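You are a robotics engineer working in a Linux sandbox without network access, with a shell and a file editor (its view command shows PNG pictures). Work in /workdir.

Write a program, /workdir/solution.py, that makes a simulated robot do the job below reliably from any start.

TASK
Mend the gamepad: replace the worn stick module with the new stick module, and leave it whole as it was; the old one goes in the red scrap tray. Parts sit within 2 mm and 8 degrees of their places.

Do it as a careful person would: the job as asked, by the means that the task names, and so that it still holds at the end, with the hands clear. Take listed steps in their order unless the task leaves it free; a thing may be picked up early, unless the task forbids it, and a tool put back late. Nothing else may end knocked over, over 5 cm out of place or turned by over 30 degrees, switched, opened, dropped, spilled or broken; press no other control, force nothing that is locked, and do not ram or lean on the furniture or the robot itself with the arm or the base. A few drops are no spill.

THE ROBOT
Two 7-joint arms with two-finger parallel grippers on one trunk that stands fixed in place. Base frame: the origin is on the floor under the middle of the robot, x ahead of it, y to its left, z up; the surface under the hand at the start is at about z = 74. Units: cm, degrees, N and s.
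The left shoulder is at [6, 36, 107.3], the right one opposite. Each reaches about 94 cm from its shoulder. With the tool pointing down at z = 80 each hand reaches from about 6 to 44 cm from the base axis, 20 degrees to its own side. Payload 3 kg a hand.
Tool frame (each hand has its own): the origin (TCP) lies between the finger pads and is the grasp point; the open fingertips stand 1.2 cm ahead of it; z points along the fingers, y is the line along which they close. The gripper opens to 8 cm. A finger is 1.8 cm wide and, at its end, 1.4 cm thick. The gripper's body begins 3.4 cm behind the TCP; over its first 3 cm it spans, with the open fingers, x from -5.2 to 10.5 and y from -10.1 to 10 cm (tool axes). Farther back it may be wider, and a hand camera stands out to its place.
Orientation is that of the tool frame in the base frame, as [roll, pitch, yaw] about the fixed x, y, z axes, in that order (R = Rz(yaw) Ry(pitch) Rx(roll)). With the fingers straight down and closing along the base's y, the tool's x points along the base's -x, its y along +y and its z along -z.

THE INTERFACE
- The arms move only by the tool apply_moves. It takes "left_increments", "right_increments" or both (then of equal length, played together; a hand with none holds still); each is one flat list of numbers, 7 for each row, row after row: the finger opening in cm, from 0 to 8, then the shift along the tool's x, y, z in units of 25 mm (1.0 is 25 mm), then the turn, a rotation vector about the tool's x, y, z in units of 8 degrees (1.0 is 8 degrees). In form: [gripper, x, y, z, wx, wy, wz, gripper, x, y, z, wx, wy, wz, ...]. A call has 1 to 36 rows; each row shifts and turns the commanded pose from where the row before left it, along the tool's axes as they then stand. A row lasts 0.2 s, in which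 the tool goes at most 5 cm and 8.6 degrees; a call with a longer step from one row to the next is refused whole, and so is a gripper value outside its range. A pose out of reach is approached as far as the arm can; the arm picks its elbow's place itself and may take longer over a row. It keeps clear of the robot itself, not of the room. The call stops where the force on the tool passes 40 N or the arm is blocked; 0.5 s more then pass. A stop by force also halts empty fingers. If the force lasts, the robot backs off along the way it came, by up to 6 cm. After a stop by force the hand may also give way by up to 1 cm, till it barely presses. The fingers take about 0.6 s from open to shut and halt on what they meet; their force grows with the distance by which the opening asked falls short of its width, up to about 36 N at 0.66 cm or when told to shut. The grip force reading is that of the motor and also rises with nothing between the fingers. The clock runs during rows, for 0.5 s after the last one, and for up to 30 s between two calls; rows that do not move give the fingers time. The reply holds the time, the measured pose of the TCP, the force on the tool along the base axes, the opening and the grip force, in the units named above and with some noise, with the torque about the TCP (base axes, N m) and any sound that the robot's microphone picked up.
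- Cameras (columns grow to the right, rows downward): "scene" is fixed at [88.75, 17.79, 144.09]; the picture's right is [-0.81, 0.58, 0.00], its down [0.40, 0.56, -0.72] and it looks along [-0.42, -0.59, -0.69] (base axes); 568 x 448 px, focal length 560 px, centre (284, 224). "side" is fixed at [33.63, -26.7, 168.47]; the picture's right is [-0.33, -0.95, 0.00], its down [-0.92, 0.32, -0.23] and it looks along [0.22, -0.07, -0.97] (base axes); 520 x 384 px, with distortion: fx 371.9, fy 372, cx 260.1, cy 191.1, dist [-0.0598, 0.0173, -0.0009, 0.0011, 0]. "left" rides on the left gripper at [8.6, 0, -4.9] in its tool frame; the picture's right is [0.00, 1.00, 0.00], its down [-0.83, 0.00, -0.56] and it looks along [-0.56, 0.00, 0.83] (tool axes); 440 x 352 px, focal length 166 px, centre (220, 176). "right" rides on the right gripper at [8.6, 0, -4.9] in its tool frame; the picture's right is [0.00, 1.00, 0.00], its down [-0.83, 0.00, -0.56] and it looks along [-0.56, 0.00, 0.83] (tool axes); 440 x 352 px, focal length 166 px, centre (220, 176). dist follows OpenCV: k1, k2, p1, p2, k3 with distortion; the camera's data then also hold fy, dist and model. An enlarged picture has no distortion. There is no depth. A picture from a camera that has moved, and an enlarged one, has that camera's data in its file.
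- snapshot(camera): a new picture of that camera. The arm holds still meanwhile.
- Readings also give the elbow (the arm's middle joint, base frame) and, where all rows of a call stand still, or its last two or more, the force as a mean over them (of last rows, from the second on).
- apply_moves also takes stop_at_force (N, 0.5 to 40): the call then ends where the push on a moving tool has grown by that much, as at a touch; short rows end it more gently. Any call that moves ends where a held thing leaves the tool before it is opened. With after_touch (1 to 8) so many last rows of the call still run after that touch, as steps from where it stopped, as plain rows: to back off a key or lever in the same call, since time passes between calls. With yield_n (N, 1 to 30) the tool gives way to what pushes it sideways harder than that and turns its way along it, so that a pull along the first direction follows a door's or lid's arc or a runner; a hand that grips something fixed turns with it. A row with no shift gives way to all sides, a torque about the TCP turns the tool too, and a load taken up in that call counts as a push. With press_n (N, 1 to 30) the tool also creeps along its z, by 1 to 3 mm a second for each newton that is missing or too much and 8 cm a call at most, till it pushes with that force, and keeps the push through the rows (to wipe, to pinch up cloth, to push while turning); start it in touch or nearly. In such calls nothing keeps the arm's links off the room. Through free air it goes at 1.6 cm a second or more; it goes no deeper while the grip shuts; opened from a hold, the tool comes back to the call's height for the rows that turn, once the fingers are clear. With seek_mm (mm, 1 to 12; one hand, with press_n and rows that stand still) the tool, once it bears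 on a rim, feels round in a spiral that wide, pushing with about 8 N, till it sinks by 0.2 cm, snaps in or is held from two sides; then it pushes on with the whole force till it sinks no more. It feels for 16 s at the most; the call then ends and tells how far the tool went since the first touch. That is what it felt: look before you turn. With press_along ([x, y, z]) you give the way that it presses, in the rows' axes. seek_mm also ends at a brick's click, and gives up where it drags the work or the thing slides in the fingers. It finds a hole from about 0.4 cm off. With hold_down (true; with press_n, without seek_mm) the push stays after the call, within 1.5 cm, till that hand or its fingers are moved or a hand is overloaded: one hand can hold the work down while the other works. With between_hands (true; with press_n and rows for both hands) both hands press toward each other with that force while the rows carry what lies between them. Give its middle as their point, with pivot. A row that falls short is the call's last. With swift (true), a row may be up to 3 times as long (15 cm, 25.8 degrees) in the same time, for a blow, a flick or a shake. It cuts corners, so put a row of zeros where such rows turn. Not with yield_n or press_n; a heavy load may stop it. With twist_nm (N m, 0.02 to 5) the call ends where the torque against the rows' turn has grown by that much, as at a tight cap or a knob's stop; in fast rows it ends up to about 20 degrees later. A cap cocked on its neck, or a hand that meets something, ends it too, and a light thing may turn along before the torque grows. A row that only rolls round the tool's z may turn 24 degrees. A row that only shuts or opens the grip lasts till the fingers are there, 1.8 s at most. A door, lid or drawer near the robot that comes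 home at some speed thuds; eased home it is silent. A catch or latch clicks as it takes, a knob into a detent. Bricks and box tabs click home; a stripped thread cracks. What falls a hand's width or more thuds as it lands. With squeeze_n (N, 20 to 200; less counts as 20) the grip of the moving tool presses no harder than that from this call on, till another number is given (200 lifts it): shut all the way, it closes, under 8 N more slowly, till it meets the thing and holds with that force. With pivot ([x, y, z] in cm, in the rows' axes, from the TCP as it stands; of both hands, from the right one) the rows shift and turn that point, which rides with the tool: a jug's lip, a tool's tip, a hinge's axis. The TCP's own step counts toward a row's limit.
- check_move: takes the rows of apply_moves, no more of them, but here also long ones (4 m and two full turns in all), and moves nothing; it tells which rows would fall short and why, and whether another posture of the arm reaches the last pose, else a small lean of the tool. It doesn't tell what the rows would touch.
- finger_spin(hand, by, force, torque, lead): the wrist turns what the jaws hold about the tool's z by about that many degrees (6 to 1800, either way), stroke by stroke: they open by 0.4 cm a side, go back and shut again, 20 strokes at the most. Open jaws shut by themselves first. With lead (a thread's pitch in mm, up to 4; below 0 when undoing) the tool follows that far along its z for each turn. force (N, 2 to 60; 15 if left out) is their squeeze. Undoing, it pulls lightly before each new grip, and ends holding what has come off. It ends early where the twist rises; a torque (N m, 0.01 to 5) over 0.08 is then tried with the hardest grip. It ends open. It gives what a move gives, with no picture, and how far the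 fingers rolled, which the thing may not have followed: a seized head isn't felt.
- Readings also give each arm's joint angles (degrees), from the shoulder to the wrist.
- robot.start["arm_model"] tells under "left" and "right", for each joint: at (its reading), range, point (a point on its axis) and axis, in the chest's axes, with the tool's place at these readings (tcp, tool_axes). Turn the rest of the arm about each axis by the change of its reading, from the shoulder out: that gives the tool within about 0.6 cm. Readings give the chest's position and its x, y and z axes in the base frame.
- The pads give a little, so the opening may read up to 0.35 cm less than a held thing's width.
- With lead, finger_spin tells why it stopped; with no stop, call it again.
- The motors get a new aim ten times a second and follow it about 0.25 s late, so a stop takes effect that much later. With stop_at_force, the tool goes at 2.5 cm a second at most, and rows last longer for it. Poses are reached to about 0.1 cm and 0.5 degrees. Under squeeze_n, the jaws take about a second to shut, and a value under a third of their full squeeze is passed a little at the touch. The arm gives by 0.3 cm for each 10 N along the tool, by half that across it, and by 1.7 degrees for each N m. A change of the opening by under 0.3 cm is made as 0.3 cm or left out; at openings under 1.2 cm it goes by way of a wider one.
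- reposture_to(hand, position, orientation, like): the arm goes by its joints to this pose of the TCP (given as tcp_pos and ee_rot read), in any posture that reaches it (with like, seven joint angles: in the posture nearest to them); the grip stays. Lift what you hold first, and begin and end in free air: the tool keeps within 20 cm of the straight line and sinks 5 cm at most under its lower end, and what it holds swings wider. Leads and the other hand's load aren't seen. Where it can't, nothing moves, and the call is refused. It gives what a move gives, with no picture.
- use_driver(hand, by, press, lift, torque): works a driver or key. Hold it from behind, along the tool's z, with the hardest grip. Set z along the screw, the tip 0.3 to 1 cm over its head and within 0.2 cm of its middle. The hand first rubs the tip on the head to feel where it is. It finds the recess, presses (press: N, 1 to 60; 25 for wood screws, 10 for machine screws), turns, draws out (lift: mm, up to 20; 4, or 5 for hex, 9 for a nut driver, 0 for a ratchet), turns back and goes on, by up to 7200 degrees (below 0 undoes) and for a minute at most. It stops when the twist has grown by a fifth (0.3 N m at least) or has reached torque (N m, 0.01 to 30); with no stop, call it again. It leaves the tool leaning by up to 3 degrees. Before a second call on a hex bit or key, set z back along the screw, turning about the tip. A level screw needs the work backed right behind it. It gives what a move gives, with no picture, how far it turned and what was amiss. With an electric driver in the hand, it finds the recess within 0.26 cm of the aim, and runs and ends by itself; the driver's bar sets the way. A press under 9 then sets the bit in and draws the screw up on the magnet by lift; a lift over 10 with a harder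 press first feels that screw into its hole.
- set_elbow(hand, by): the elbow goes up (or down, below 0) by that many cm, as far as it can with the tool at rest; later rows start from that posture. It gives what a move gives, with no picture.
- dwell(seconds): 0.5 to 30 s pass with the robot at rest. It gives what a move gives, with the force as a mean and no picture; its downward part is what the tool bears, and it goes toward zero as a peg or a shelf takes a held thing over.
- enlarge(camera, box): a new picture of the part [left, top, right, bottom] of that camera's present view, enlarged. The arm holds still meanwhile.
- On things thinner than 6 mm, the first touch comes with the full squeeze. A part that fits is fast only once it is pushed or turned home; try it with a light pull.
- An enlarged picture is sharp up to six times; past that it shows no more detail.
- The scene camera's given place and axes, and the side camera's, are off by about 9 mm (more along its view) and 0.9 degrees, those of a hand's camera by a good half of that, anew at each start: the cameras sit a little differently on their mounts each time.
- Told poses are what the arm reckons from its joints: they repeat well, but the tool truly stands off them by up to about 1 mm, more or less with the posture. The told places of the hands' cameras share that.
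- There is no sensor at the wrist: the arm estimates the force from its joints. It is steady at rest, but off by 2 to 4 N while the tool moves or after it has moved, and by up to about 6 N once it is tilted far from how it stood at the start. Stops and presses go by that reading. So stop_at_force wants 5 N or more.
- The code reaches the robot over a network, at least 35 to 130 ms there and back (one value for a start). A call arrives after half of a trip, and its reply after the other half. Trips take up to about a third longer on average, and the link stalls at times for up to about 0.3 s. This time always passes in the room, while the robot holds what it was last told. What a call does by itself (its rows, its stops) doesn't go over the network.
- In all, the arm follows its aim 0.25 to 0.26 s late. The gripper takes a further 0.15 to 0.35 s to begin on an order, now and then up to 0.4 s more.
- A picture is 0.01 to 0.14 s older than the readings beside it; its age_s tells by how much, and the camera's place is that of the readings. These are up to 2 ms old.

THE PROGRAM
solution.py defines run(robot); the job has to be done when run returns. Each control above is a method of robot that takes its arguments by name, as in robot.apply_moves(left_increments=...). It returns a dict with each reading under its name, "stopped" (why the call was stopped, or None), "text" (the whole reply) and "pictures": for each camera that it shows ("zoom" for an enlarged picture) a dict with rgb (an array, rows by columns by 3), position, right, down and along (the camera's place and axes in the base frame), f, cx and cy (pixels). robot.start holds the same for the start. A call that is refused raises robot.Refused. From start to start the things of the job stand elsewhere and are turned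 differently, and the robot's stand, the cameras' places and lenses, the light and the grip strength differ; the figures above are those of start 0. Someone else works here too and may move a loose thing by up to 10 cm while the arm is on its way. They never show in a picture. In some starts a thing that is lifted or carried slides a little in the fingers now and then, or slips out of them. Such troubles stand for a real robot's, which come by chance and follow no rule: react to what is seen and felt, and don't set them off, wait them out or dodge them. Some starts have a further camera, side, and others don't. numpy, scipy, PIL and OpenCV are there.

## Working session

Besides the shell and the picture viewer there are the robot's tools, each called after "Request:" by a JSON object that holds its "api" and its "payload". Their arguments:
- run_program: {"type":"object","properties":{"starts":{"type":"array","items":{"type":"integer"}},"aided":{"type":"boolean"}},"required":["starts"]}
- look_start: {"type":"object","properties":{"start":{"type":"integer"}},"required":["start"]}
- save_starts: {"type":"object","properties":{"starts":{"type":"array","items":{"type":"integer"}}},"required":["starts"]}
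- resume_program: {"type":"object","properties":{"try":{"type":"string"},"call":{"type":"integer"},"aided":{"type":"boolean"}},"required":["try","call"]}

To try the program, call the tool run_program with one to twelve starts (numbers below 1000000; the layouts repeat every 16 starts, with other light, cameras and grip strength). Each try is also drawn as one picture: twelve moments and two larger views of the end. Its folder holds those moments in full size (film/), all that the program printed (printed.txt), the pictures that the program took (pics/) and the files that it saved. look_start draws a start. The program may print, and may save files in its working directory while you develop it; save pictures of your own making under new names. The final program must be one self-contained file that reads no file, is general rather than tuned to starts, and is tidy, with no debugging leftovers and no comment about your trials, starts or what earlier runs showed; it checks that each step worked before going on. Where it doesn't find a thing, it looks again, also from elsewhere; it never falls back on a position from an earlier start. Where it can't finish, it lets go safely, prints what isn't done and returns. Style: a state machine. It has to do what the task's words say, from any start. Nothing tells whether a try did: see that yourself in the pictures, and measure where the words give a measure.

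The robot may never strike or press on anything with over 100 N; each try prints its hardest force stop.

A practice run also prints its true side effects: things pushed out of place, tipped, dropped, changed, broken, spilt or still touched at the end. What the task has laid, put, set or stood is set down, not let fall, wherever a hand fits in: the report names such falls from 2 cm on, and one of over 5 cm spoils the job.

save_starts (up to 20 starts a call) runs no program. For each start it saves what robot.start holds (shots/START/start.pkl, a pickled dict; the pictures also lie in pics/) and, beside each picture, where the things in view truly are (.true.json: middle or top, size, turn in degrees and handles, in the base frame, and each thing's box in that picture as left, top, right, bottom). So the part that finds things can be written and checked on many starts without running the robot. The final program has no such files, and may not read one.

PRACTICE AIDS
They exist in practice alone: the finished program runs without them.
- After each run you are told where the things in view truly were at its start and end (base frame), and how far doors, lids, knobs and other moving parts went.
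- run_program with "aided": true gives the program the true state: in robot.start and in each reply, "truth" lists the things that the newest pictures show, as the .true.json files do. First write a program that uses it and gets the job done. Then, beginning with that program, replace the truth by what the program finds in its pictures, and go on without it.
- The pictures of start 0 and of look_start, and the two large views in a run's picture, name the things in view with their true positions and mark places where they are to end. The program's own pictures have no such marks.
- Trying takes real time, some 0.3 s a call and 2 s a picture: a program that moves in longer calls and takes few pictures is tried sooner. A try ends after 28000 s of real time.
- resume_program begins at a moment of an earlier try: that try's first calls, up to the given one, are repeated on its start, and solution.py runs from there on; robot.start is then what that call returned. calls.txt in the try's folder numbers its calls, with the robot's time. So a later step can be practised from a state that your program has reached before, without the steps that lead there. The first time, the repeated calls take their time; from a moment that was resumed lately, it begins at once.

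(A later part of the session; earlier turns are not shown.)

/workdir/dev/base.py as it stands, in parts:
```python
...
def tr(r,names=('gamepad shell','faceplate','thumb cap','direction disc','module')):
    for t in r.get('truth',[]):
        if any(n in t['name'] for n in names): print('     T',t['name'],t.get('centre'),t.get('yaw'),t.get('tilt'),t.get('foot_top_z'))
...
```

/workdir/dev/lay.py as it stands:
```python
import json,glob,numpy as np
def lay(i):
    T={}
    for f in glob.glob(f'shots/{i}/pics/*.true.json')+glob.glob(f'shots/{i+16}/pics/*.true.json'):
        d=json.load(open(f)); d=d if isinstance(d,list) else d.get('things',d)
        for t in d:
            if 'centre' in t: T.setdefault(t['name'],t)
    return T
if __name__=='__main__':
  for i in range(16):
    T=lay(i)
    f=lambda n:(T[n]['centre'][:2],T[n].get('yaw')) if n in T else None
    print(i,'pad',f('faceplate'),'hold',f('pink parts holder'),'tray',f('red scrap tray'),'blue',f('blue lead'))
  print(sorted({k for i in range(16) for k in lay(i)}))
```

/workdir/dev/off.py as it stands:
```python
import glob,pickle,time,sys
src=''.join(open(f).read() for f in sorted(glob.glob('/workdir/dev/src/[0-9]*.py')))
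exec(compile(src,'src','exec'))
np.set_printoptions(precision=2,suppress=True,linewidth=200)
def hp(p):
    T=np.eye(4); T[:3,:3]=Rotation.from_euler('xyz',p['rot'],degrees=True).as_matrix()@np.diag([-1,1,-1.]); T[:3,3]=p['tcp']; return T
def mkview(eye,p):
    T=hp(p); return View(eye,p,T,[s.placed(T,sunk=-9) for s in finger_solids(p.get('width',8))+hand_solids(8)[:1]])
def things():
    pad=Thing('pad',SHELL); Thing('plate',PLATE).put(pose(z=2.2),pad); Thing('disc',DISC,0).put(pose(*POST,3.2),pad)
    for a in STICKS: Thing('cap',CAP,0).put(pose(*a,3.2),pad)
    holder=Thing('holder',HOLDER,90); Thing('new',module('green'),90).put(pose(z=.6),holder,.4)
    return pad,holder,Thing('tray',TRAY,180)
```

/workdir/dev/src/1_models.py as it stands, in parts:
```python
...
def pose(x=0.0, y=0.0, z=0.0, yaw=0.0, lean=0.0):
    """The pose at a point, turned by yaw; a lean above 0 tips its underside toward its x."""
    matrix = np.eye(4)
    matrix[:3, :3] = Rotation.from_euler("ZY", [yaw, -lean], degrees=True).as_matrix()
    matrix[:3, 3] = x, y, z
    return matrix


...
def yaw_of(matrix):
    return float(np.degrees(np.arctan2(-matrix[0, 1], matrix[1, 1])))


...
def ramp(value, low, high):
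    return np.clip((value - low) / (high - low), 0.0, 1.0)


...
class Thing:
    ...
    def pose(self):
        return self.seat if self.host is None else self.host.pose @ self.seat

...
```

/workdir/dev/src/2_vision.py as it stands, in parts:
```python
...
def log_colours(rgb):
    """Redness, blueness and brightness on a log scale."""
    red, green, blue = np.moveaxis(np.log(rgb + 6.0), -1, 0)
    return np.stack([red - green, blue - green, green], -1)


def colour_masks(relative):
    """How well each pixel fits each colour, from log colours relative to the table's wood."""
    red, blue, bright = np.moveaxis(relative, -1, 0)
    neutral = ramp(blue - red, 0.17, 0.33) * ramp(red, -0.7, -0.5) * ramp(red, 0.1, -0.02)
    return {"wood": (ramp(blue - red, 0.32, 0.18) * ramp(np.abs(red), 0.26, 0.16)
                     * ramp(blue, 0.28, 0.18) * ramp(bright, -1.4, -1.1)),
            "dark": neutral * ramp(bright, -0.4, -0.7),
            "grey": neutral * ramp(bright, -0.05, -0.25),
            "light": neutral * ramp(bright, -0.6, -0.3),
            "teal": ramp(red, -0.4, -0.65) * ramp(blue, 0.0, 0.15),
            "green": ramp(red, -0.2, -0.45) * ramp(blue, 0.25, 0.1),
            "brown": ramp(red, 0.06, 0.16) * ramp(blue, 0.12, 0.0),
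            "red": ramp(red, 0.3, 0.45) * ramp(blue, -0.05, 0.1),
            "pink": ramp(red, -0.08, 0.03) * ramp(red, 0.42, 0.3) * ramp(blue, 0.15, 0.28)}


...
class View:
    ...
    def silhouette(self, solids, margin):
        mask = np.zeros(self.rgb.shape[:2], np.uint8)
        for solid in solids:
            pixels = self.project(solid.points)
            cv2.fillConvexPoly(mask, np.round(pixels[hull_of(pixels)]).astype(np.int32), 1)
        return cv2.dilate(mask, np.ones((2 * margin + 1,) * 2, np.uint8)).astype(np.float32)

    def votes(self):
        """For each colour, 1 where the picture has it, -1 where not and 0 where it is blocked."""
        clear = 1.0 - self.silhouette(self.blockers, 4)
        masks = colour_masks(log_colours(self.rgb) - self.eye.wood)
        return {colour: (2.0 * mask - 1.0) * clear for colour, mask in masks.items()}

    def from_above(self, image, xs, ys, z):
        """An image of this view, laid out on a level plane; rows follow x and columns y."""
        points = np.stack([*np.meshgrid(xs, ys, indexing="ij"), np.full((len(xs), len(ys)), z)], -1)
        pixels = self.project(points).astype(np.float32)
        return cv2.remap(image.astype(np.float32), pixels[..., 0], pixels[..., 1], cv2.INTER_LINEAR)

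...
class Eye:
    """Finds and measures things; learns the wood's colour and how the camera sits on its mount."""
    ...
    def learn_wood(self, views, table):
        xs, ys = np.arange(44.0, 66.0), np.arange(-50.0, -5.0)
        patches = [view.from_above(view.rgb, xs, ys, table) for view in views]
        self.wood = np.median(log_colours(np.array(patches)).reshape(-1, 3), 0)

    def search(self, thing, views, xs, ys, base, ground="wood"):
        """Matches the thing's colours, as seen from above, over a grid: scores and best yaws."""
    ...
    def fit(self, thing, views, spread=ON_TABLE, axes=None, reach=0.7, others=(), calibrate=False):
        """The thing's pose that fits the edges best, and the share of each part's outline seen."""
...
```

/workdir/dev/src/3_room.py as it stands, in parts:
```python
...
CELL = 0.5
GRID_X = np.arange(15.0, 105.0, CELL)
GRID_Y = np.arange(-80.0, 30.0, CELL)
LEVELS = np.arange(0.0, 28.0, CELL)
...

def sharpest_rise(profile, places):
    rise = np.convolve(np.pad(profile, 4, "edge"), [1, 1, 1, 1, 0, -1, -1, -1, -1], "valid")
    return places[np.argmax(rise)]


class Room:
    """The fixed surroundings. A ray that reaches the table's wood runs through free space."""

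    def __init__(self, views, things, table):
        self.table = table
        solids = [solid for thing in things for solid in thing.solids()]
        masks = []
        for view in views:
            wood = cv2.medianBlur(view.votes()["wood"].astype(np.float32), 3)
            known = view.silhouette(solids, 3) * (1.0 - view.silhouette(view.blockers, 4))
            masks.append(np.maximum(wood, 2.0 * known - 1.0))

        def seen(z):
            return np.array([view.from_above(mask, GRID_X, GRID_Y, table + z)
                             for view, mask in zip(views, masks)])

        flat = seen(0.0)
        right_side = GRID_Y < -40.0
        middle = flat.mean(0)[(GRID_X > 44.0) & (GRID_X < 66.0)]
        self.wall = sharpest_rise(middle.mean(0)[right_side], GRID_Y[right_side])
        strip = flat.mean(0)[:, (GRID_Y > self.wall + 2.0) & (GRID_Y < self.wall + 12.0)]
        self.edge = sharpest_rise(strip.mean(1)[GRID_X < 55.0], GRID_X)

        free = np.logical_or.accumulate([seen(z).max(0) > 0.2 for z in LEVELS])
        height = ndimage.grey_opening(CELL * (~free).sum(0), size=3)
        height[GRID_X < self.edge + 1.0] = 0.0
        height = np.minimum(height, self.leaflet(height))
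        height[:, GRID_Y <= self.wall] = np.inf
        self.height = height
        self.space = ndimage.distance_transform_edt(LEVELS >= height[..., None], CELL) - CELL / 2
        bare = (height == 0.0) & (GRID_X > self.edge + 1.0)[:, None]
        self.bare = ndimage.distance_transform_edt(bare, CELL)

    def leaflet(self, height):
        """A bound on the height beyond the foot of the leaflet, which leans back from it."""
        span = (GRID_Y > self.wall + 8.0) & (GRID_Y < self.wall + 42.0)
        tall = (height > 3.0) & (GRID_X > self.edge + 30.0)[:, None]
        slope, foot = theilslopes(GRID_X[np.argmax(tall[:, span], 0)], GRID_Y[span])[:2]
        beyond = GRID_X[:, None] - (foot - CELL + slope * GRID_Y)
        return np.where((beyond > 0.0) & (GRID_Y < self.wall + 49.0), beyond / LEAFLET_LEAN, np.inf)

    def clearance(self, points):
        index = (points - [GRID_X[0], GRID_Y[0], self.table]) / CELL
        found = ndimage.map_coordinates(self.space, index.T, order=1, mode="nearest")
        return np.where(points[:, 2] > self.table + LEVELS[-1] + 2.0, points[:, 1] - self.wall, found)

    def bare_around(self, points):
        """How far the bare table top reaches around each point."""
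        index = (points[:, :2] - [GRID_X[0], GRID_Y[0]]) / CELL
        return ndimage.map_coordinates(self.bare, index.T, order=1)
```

View /tmp/a.png

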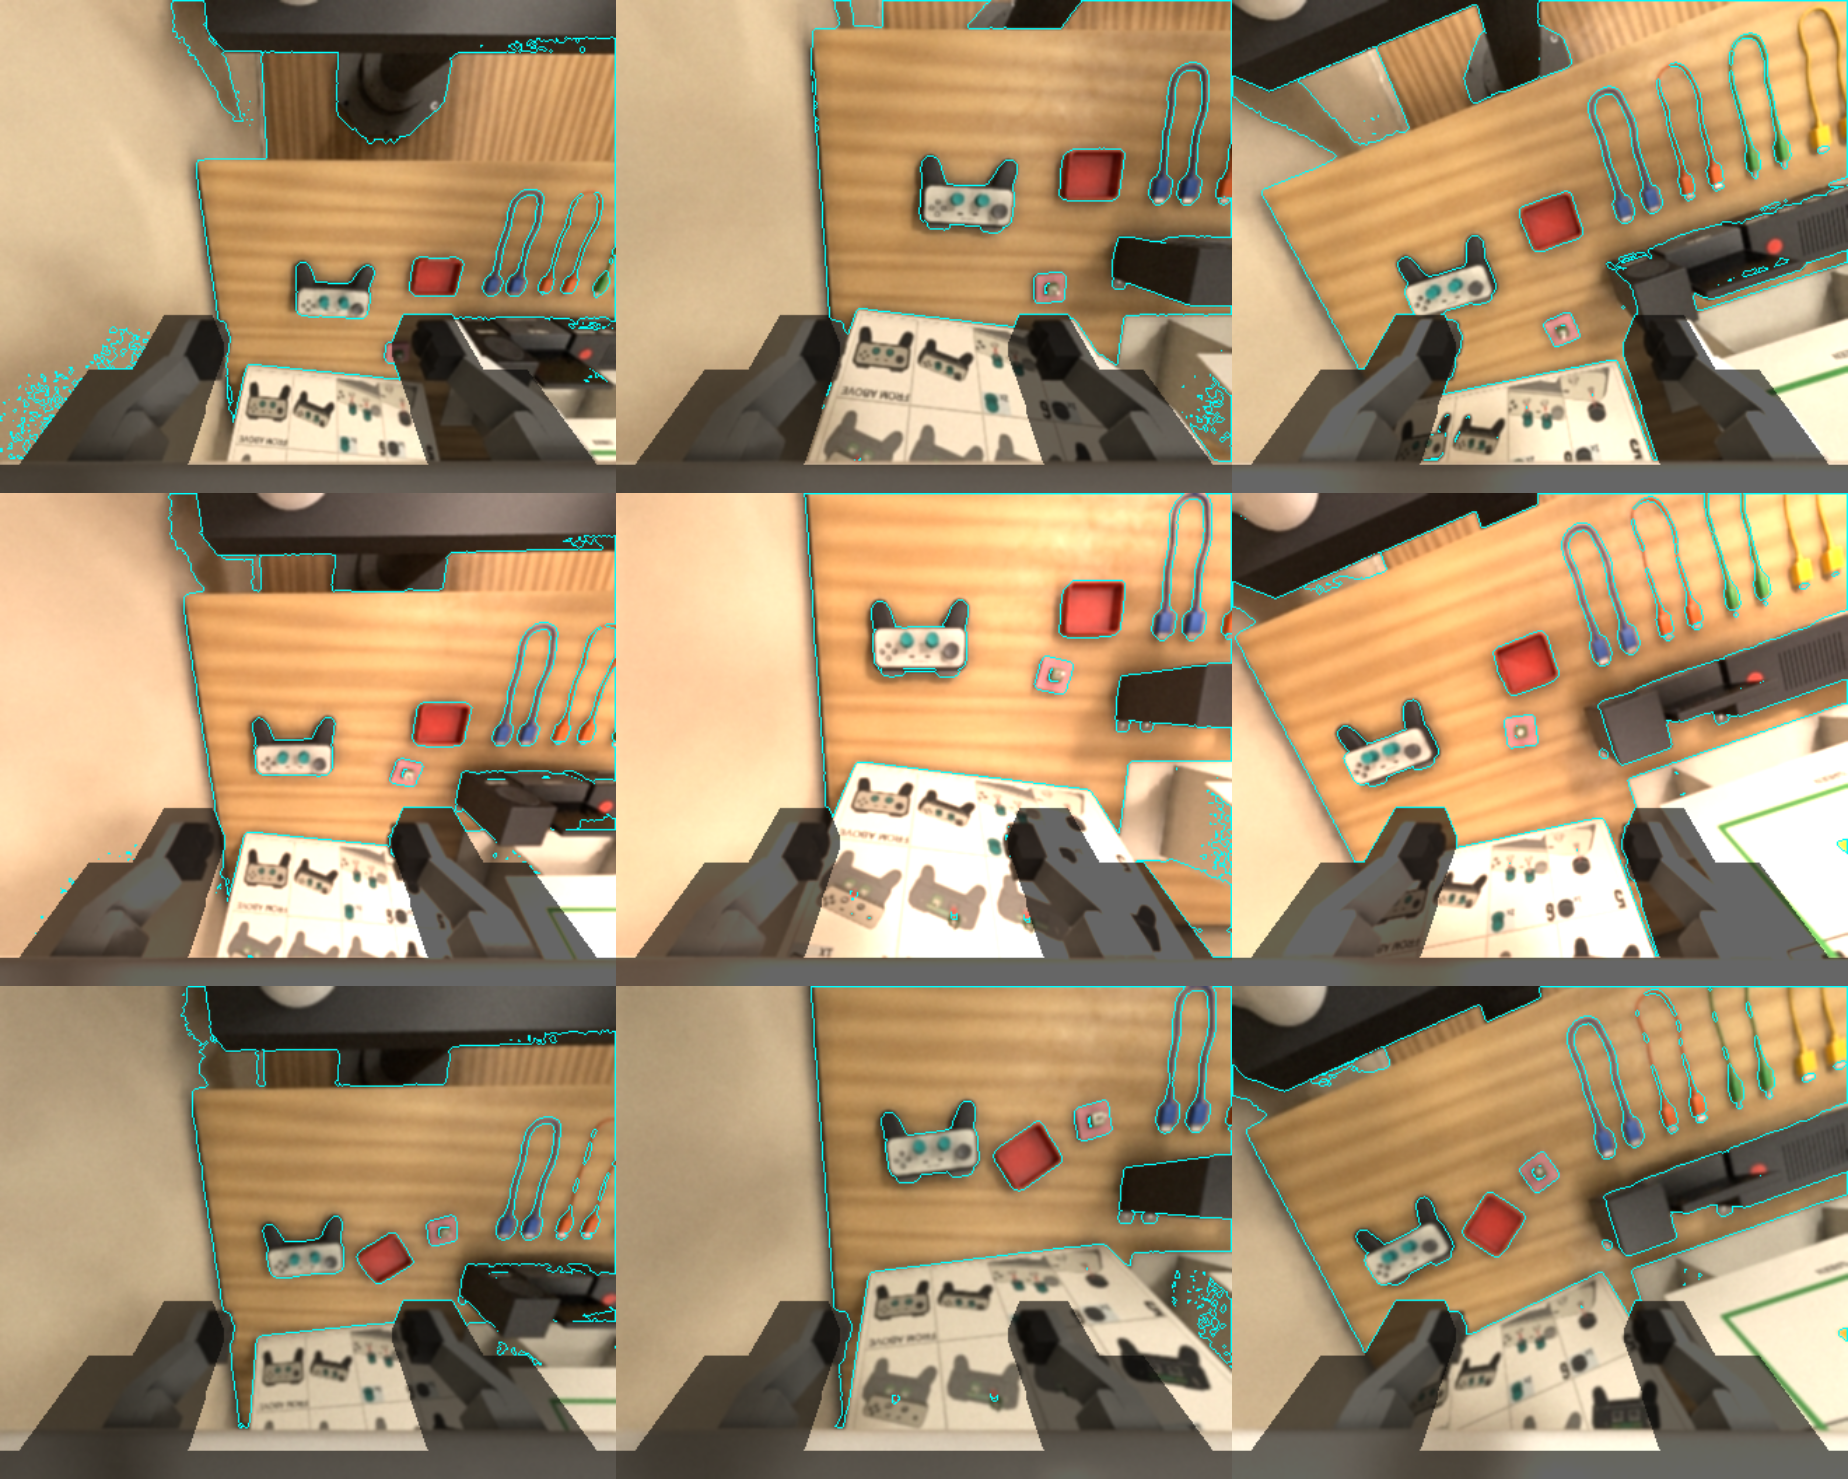

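```bash
cd /workdir; cat > dev/t2.py <<'E'
exec(open('/workdir/dev/off.py').read())
ims=[]
for s in range(16,28):
    P=pickle.load(open(f'runs/020_start{s}/survey.pkl','rb')); eye=Eye(); V=[mkview(eye,P[k]) for k in (0,2,4)]
    eye.learn_wood(V,74.)
    xs=np.arange(16,55,.25); ys=np.arange(-52,-5,.5)
    out=[]
    for v in V[:1]:
        im=np.log(v.from_above(v.rgb,xs,ys,74.)+6); g=np.abs(im[3:]-im[:-3]).sum(2); pr=np.median(g,1)
        pk=[(float(xs[i]+.375),round(float(pr[i]),2)) for i in range(1,len(pr)-1) if pr[i]>=pr[i-1] and pr[i]>pr[i+1]]
        pk=sorted(sorted(pk,key=lambda a:-a[1])[:4])
        print(s,pk)
    if s in(17,20):
        for v in V:
            t=v.from_above(v.rgb,np.arange(50,85,.1),np.arange(-20,15,.1),74.)[::-1,::-1,::-1]*1.5
            t[::50]=255; t[:,::50]=255
            ims.append(np.clip(t,0,255).astype('u1'))
cv2.imwrite('/tmp/a.png',np.vstack([np.hstack(ims[i:i+3]) for i in (0,3)]))
E
python dev/t2.py
```

```text
16 [(18.375, 2.19), (28.375, 2.74), (37.375, 0.25), (46.125, 0.26)]
17 [(18.375, 2.15), (33.125, 1.55), (42.125, 0.23), (50.375, 0.25)]
18 [(17.875, 3.04), (27.875, 1.12), (36.875, 0.24), (46.875, 0.23)]
19 [(17.625, 1.82), (37.375, 1.33), (45.875, 0.25), (48.875, 0.19)]
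20 [(17.375, 2.49), (19.625, 2.15), (24.625, 2.27), (49.625, 0.47)]
21 [(17.875, 2.84), (37.875, 0.78), (46.875, 0.25), (49.375, 0.21)]
22 [(17.375, 2.1), (19.375, 1.74), (24.375, 2.0), (50.375, 0.28)]
23 [(16.875, 2.46), (19.125, 2.56), (33.625, 1.6), (50.625, 0.26)]
24 [(17.125, 1.37), (31.125, 0.21), (37.625, 0.97), (46.875, 0.21)]
25 [(16.875, 2.75), (19.125, 3.1), (24.125, 1.63), (53.625, 0.36)]
26 [(16.875, 2.13), (19.125, 1.69), (43.875, 0.89), (53.125, 0.21)]
27 [(18.625, 1.53), (33.625, 2.19), (42.625, 0.24), (48.625, 0.21)]
```

View /tmp/a.png

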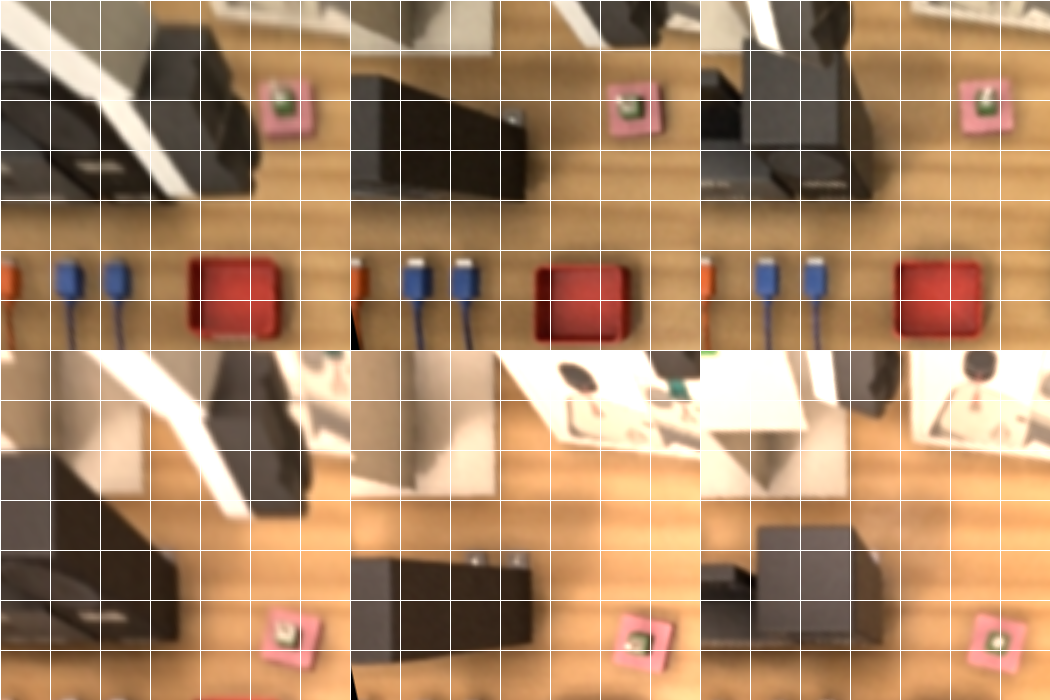

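```bash
cd /workdir; python - <<'E'
import re
p='dev/src/3_room.py'; s=open(p).read()
a=s.index('def sharpest_rise'); b=s.index('    def leaflet')
s=s[:a]+'''class Room:
    """The fixed surroundings. A ray that reaches the table's wood runs through free space."""

    def __init__(self, views, things, table):
        self.table = table
        solids = [solid for thing in things for solid in thing.solids()]
        masks = [self.open_pixels(view, solids) for view in views]

        def seen(z):
            return np.array([view.from_above(mask, GRID_X, GRID_Y, table + z)
                             for view, mask in zip(views, masks)])

        self.edge = self.near_edge(views[0])
        profile = seen(0.0)[:, (GRID_X > self.edge + 3.0) & (GRID_X < self.edge + 35.0)].mean((0, 1))
        rise = ndimage.gaussian_filter1d(profile, 2.0, order=1)
        self.wall = GRID_Y[np.argmax(rise * (GRID_Y < -40.0))]

        free = np.logical_or.accumulate([seen(z).max(0) > 0.5 for z in LEVELS])
        height = ndimage.grey_closing(CELL * (~free).sum(0), size=3)
        height[GRID_X < self.edge + 1.0] = 0.0
        height = np.minimum(height, self.leaflet(height))
        height[:, GRID_Y <= self.wall] = np.inf
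        self.height = height
        self.space = ndimage.distance_transform_edt(LEVELS >= height[..., None], CELL) - CELL / 2
        bare = (height == 0.0) & (GRID_X > self.edge + 1.0)[:, None]
        self.bare = ndimage.distance_transform_edt(bare, CELL)

    @staticmethod
    def open_pixels(view, solids):
        """The broad patches of a picture that show wood or one of the loose things on it."""
        mask = (view.votes()["wood"] > 0.2) | (view.silhouette(solids, 3) > 0)
        patches, _ = ndimage.label(ndimage.binary_opening(mask, iterations=1))
        broad = np.bincount(patches.ravel())[patches] > 300
        return (patches > 0) & broad & (view.silhouette(view.blockers, 4) == 0)

    def near_edge(self, view):
        """The table's edge toward the robot: the farthest step in colour that runs right across."""
        xs = np.arange(GRID_X[0], 55.0, 0.25)
        plan = np.log(view.from_above(view.rgb, xs, np.arange(-52.0, -5.0, 0.5), self.table) + 6.0)
        steps = np.percentile(np.abs(plan[3:] - plan[:-3]).sum(2), 35, axis=1)
        return xs[np.flatnonzero(steps >= min(0.42, steps.max()))[-1]]

'''+s[b:]
open(p,'w').write(s)
p='dev/src/2_vision.py'; s=open(p).read()
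s=s.replace('ramp(bright, -1.4, -1.1)','ramp(bright, -0.85, -0.6)')
open(p,'w').write(s)
E
sed -i 's/pr=np.median(g,1)/pr=np.percentile(g,35,axis=1)/' dev/t2.py; python dev/t2.py; python dev/t1.py | cut -d' ' -f1- | sed 's/ holder.*tray/ tray/'
```

```text
16 [(18.125, 1.33), (28.375, 2.46), (37.375, 0.21), (46.125, 0.2)]
17 [(18.125, 1.4), (33.125, 0.87), (41.875, 0.19), (50.375, 0.22)]
18 [(17.875, 2.37), (27.875, 0.68), (36.875, 0.2), (39.625, 0.19)]
19 [(17.625, 1.03), (37.375, 1.01), (45.625, 0.2), (46.125, 0.2)]
20 [(17.375, 1.9), (19.625, 1.52), (24.625, 1.92), (49.375, 0.25)]
21 [(17.875, 2.44), (37.875, 0.59), (47.125, 0.2), (49.375, 0.17)]
22 [(17.375, 1.42), (19.375, 1.41), (24.375, 1.45), (35.625, 0.21)]
23 [(16.875, 1.97), (18.875, 1.31), (33.625, 1.35), (50.625, 0.21)]
24 [(17.125, 1.1), (37.625, 0.7), (46.625, 0.16), (49.625, 0.15)]
25 [(16.875, 2.05), (19.125, 2.34), (24.125, 1.41), (53.375, 0.23)]
26 [(16.875, 1.67), (19.125, 1.09), (44.125, 0.63), (53.125, 0.16)]
27 [(18.625, 1.06), (33.625, 1.31), (42.875, 0.2), (50.875, 0.19)]
16 pad 0.47/0.04 d[-0.17  0.77] 2 tray 0.70/0.07 d[ 65.67 -31.  ] 54 -57.5 28.25 t 1.9 0.6
17 pad 0.35/0.05 d[-0.23  0.6 ] 3 tray 0.71/0.07 d[-0.33  0.5 ] 0 -53.0 33.0 t 1.8 0.5
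18 pad 0.41/0.05 d[-0.3  0.5] 0 tray 0.71/0.08 d[-0.33  0.67] 2 -53.5 27.75 t 1.8 0.5
19 pad 0.24/0.05 d[-1.73  0.03] -2 tray 0.77/0.08 d[-1.17  0.1 ] -1 -57.5 37.25 t 1.7 0.5
20 pad 0.37/0.04 d[ 0.57 -0.17] 0 tray 0.67/0.07 d[ 0.67 -0.5 ] 0 -53.5 24.5 t 1.7 0.7
21 pad 0.27/0.04 d[-0.93 -0.37] -3 tray 0.78/0.07 d[-0.67 -0.47] 0 -59.0 37.5 t 1.6 0.5
22 pad 0.28/0.05 d[0.53 1.07] 0 tray 0.74/0.07 d[0.6 0.7] 1 -52.0 24.5 t 1.5 0.4
23 pad 0.27/0.04 d[-0.37  0.2 ] -2 tray 0.72/0.07 d[-0.07  0.07] 4 -62.5 33.5 t 1.5 0.4
24 pad 0.34/0.05 d[-0.57  0.13] 1 tray 0.64/0.07 d[-0.33  0.5 ] -6 -54.5 37.5 t 1.6 0.6
25 pad 0.36/0.05 d[ 0.73 -0.  ] 2 tray 0.73/0.08 d[ 0.47 -0.37] 3 -64.0 24.0 t 1.6 0.5
26 pad 0.24/0.13 d[0.3  0.17] 3 tray 0.65/0.07 d[ 0.67 -0.5 ] 0 -59.0 44.0 t 1.6 0.6
27 pad 0.34/0.06 d[ 0.1  -0.27] -3 tray 0.72/0.07 d[ 0.13 -0.27] 1 -54.0 33.75 t 1.6 0.5
```

View /tmp/a.png

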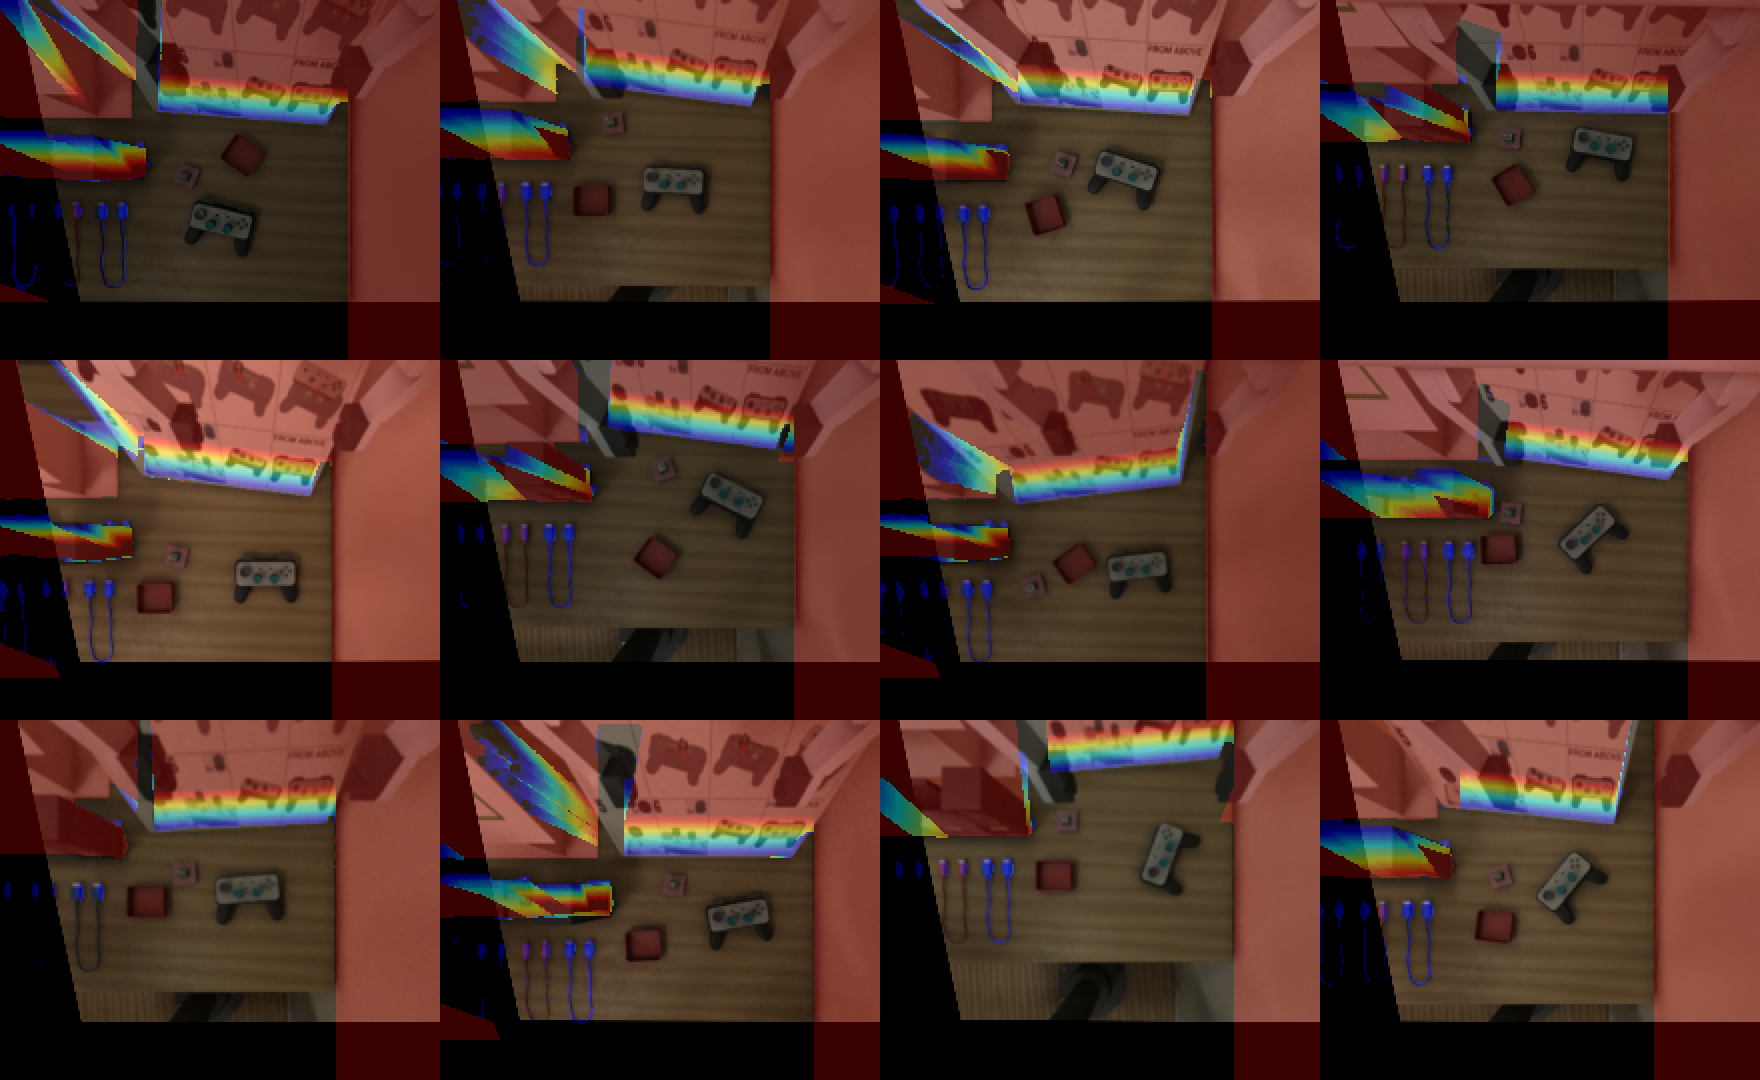

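```bash
cd /workdir; cat > dev/t3.py <<'E'
exec(open('/workdir/dev/off.py').read())
COL=dict(wood=(200,150,80),dark=(0,0,120),grey=(128,128,128),light=(255,255,255),teal=(0,255,255),green=(0,255,0),brown=(255,120,0),red=(255,0,0),pink=(255,0,255))
def classes(v):
    m=colour_masks(log_colours(v.rgb)-v.eye.wood); im=np.zeros_like(v.rgb)
    for k in ('wood','grey','dark','light','teal','green','brown','red','pink'): w=m[k][...,None]; im=im*(1-w)+w*np.array(COL[k])
    return im
if __name__=='__main__':
  ims=[]
  for s in (16,19,20,21,23,26):
    P=pickle.load(open(f'runs/020_start{s}/survey.pkl','rb')); eye=Eye(); V=[mkview(eye,P[k]) for k in (0,2,4)]
    eye.learn_wood(V,74.)
    v=V[1]; ims+=[cv2.resize(classes(v)[60:260,150:400],(440,352),interpolation=cv2.INTER_NEAREST),classes(mkview(eye,P[6]))]
  O=pickle.load(open('runs/018_start0/v_open.pkl','rb')); eye.wood=np.median(log_colours(O[13]['rgb'].astype('f4')).reshape(-1,3),0)
  ims+=[classes(mkview(eye,O[k])) for k in (0,3,10,17)]
  cv2.imwrite('/tmp/a.png',np.vstack([np.hstack(ims[i:i+4]) for i in (0,4,8,12)])[...,::-1])
E
python dev/t3.py
```

```text
[ WARN:0@1.255] global loadsave.cpp:1063 imwrite_ Unsupported depth image for selected encoder is fallbacked to CV_8U.
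```

View /tmp/a.png

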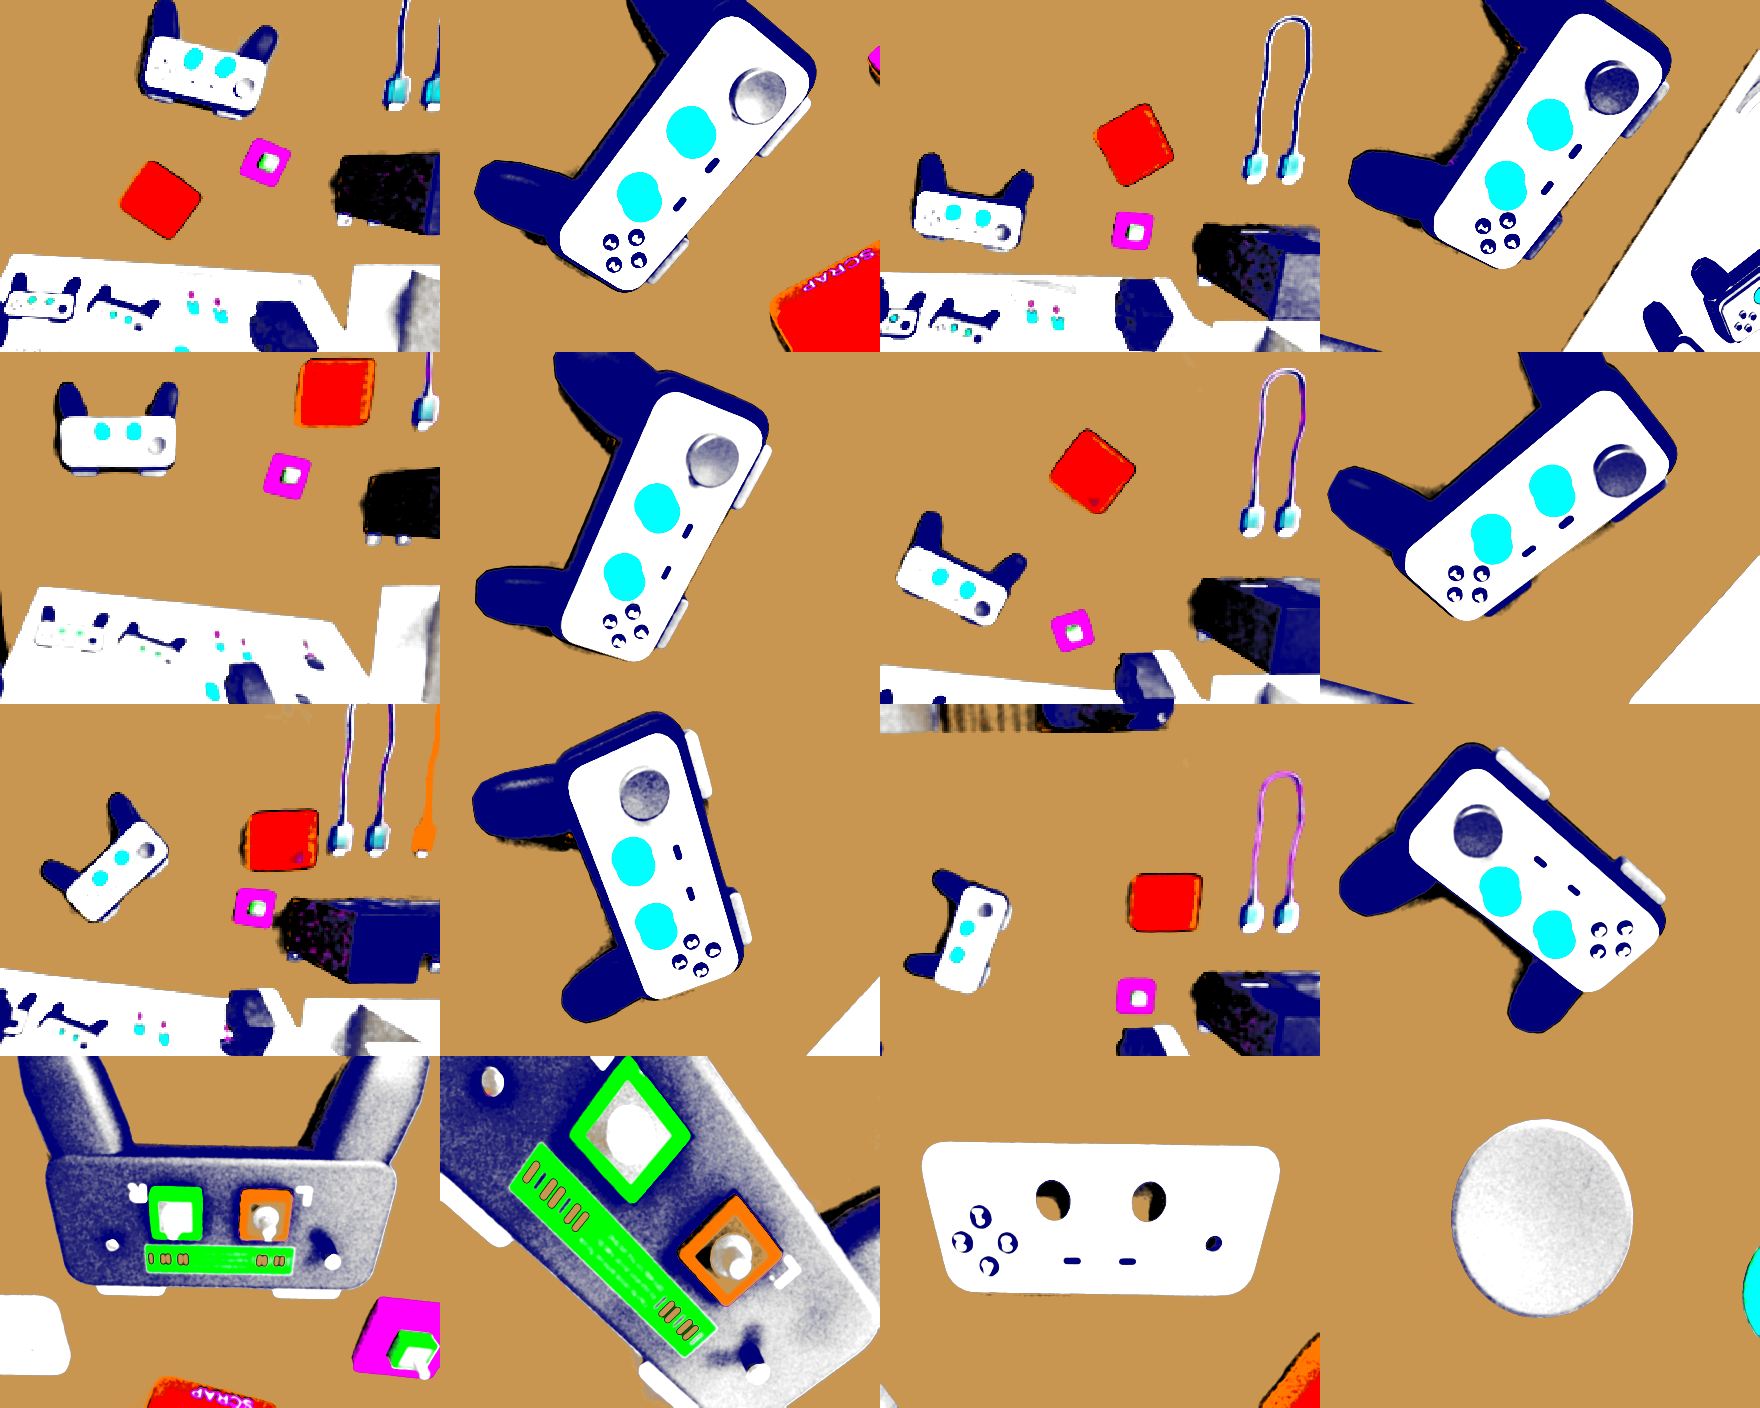

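```bash
cd /workdir; python - <<'E'
p='dev/src/2_vision.py'; s=open(p).read()
s=s.replace('ramp(bright, -0.4, -0.7)','ramp(bright, -0.3, -0.55)').replace('ramp(bright, -0.6, -0.3)','ramp(bright, -0.5, -0.25)')
open(p,'w').write(s)
E
cat > dev/t4.py <<'E'
exec(open('/workdir/dev/off.py').read())
from lay import lay
for s in range(16,28):
    P=pickle.load(open(f'runs/020_start{s}/survey.pkl','rb')); eye=Eye(); V=[mkview(eye,p) for p in P]; W=[V[k] for k in (0,2,4)]
    eye.learn_wood(W,74.); pad=things()[0]; tr=lay(s-16)['faceplate']
    xs,ys=np.arange(20,95,1/3),np.arange(-70,15,1/3)
    sc,yw=eye.search(pad,W,xs,ys,74.); i,j=np.unravel_index(sc.argmax(),sc.shape); pad.put(pose(xs[i],ys[j],74,yw[i,j]))
    t0=time.time()
    T,sup=eye.fit(pad,[V[1],V[3]],reach=1.2,calibrate=True); pad.put(T); a=T[:2,3]-tr['centre'][:2]; m0=eye.mount.copy()
    for k in range(5,9):
        T,sup=eye.fit(pad,[V[1],V[3]]+V[5:k+1],reach=.9,calibrate=True); pad.put(T)
    T,sup=eye.fit(pad,V[5:9],reach=.2,calibrate=True); pad.put(T)
    E=np.array([eye.fit(pad,[v],reach=.3)[0][:2,3]-T[:2,3] for v in V[5:9]+[V[1],V[3]]])
    print(s,a,T[:2,3]-tr['centre'][:2],'%.1f'%(yaw_of(T)-tr['yaw']),eye.mount,{o.name:round(float(v),2) for o,v in sup.items()},np.abs(E[:4]).max().round(3),np.abs(E[4:]).max().round(2),'t%.1f'%(time.time()-t0))
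print([(np.round(p['tcp']),np.round(p['rot'])) for p in P[5:]])
E
python dev/t4.py
```

```text
16 [-0.09  0.3 ] [0.07 0.14] 0.6 [-0.02  0.12  0.27 -0.27 -0.67 -0.49] {'cap': 1.0, 'disc': 0.97, 'pad': 0.94, 'plate': 1.0} 0.014 0.05 t2.9
17 [-0.14  0.69] [0.01 0.03] -0.1 [-0.62  0.2  -0.27 -0.29  0.15 -0.08] {'disc': 0.97, 'pad': 0.91, 'cap': 1.0, 'plate': 1.0} 0.012 0.05 t2.8
18 [-0.4  0.3] [ 0.04 -0.03] -0.5 [-0.29  0.36  0.49 -0.04 -0.2   0.43] {'plate': 1.0, 'cap': 1.0, 'disc': 0.94, 'pad': 0.96} 0.008 0.04 t2.9
19 [-0.33 -0.14] [-0.06 -0.04] -0.1 [-0.15  0.69 -0.49 -0.89  0.17 -0.32] {'disc': 0.93, 'plate': 1.0, 'cap': 0.99, 'pad': 0.88} 0.028 0.09 t2.9
20 [ 0.22 -0.59] [0.   0.09] 0.1 [ 0.44 -0.38 -0.72  0.3  -0.28  0.12] {'disc': 0.93, 'cap': 0.99, 'plate': 1.0, 'pad': 0.88} 0.045 0.05 t2.8
21 [-0.28 -0.19] [-0.1   0.09] 0.0 [ 0.31  0.31  0.19 -0.3   0.25  0.08] {'disc': 0.87, 'pad': 0.99, 'cap': 0.97, 'plate': 1.0} 0.031 0.03 t2.8
22 [0.41 0.32] [-0.06  0.05] 0.3 [-0.25 -0.41 -1.41 -0.1  -0.76  0.44] {'cap': 1.0, 'pad': 0.95, 'disc': 0.97, 'plate': 1.0} 0.016 0.07 t3.0
23 [-0.4  -0.28] [ 0.   -0.02] -0.3 [ 0.3   0.4  -1.06  0.09 -0.57 -0.47] {'pad': 0.88, 'cap': 1.0, 'disc': 0.97, 'plate': 0.98} 0.02 0.05 t2.9
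24 [-0.33  0.02] [-0.07  0.  ] -0.5 [-0.15  0.25  1.78 -0.18 -0.11 -0.16] {'cap': 1.0, 'pad': 0.85, 'plate': 0.98, 'disc': 0.95} 0.027 0.16 t3.4
25 [ 0.17 -0.15] [ 0.04 -0.03] -0.3 [ 0.15 -0.33 -0.3   0.2   0.04  0.36] {'plate': 1.0, 'cap': 0.94, 'disc': 0.87, 'pad': 0.96} 0.005 0.07 t3.1
26 [ 0.19 -0.23] [-0.01  0.13] 0.5 [ 0.09 -0.55 -0.19  0.1   0.03  0.25] {'plate': 0.98, 'cap': 1.0, 'disc': 0.91, 'pad': 0.9} 0.016 0.03 t3.2
27 [-0.22 -0.14] [0.01 0.06] -0.4 [ 0.27 -0.33  0.05 -0.16  0.02  0.08] {'disc': 0.99, 'pad': 0.8, 'cap': 1.0, 'plate': 0.97} 0.007 0.04 t3.0
[(array([ 57., -12., 106.]), array([-180.,  -25.,  160.])), (array([ 56., -31., 105.]), array([180.,  -0., 110.])), (array([ 56., -31., 105.]), array([-180.,    0., -140.])), (array([ 56., -31., 105.]), array([-180.,    0.,  -50.]))]
```

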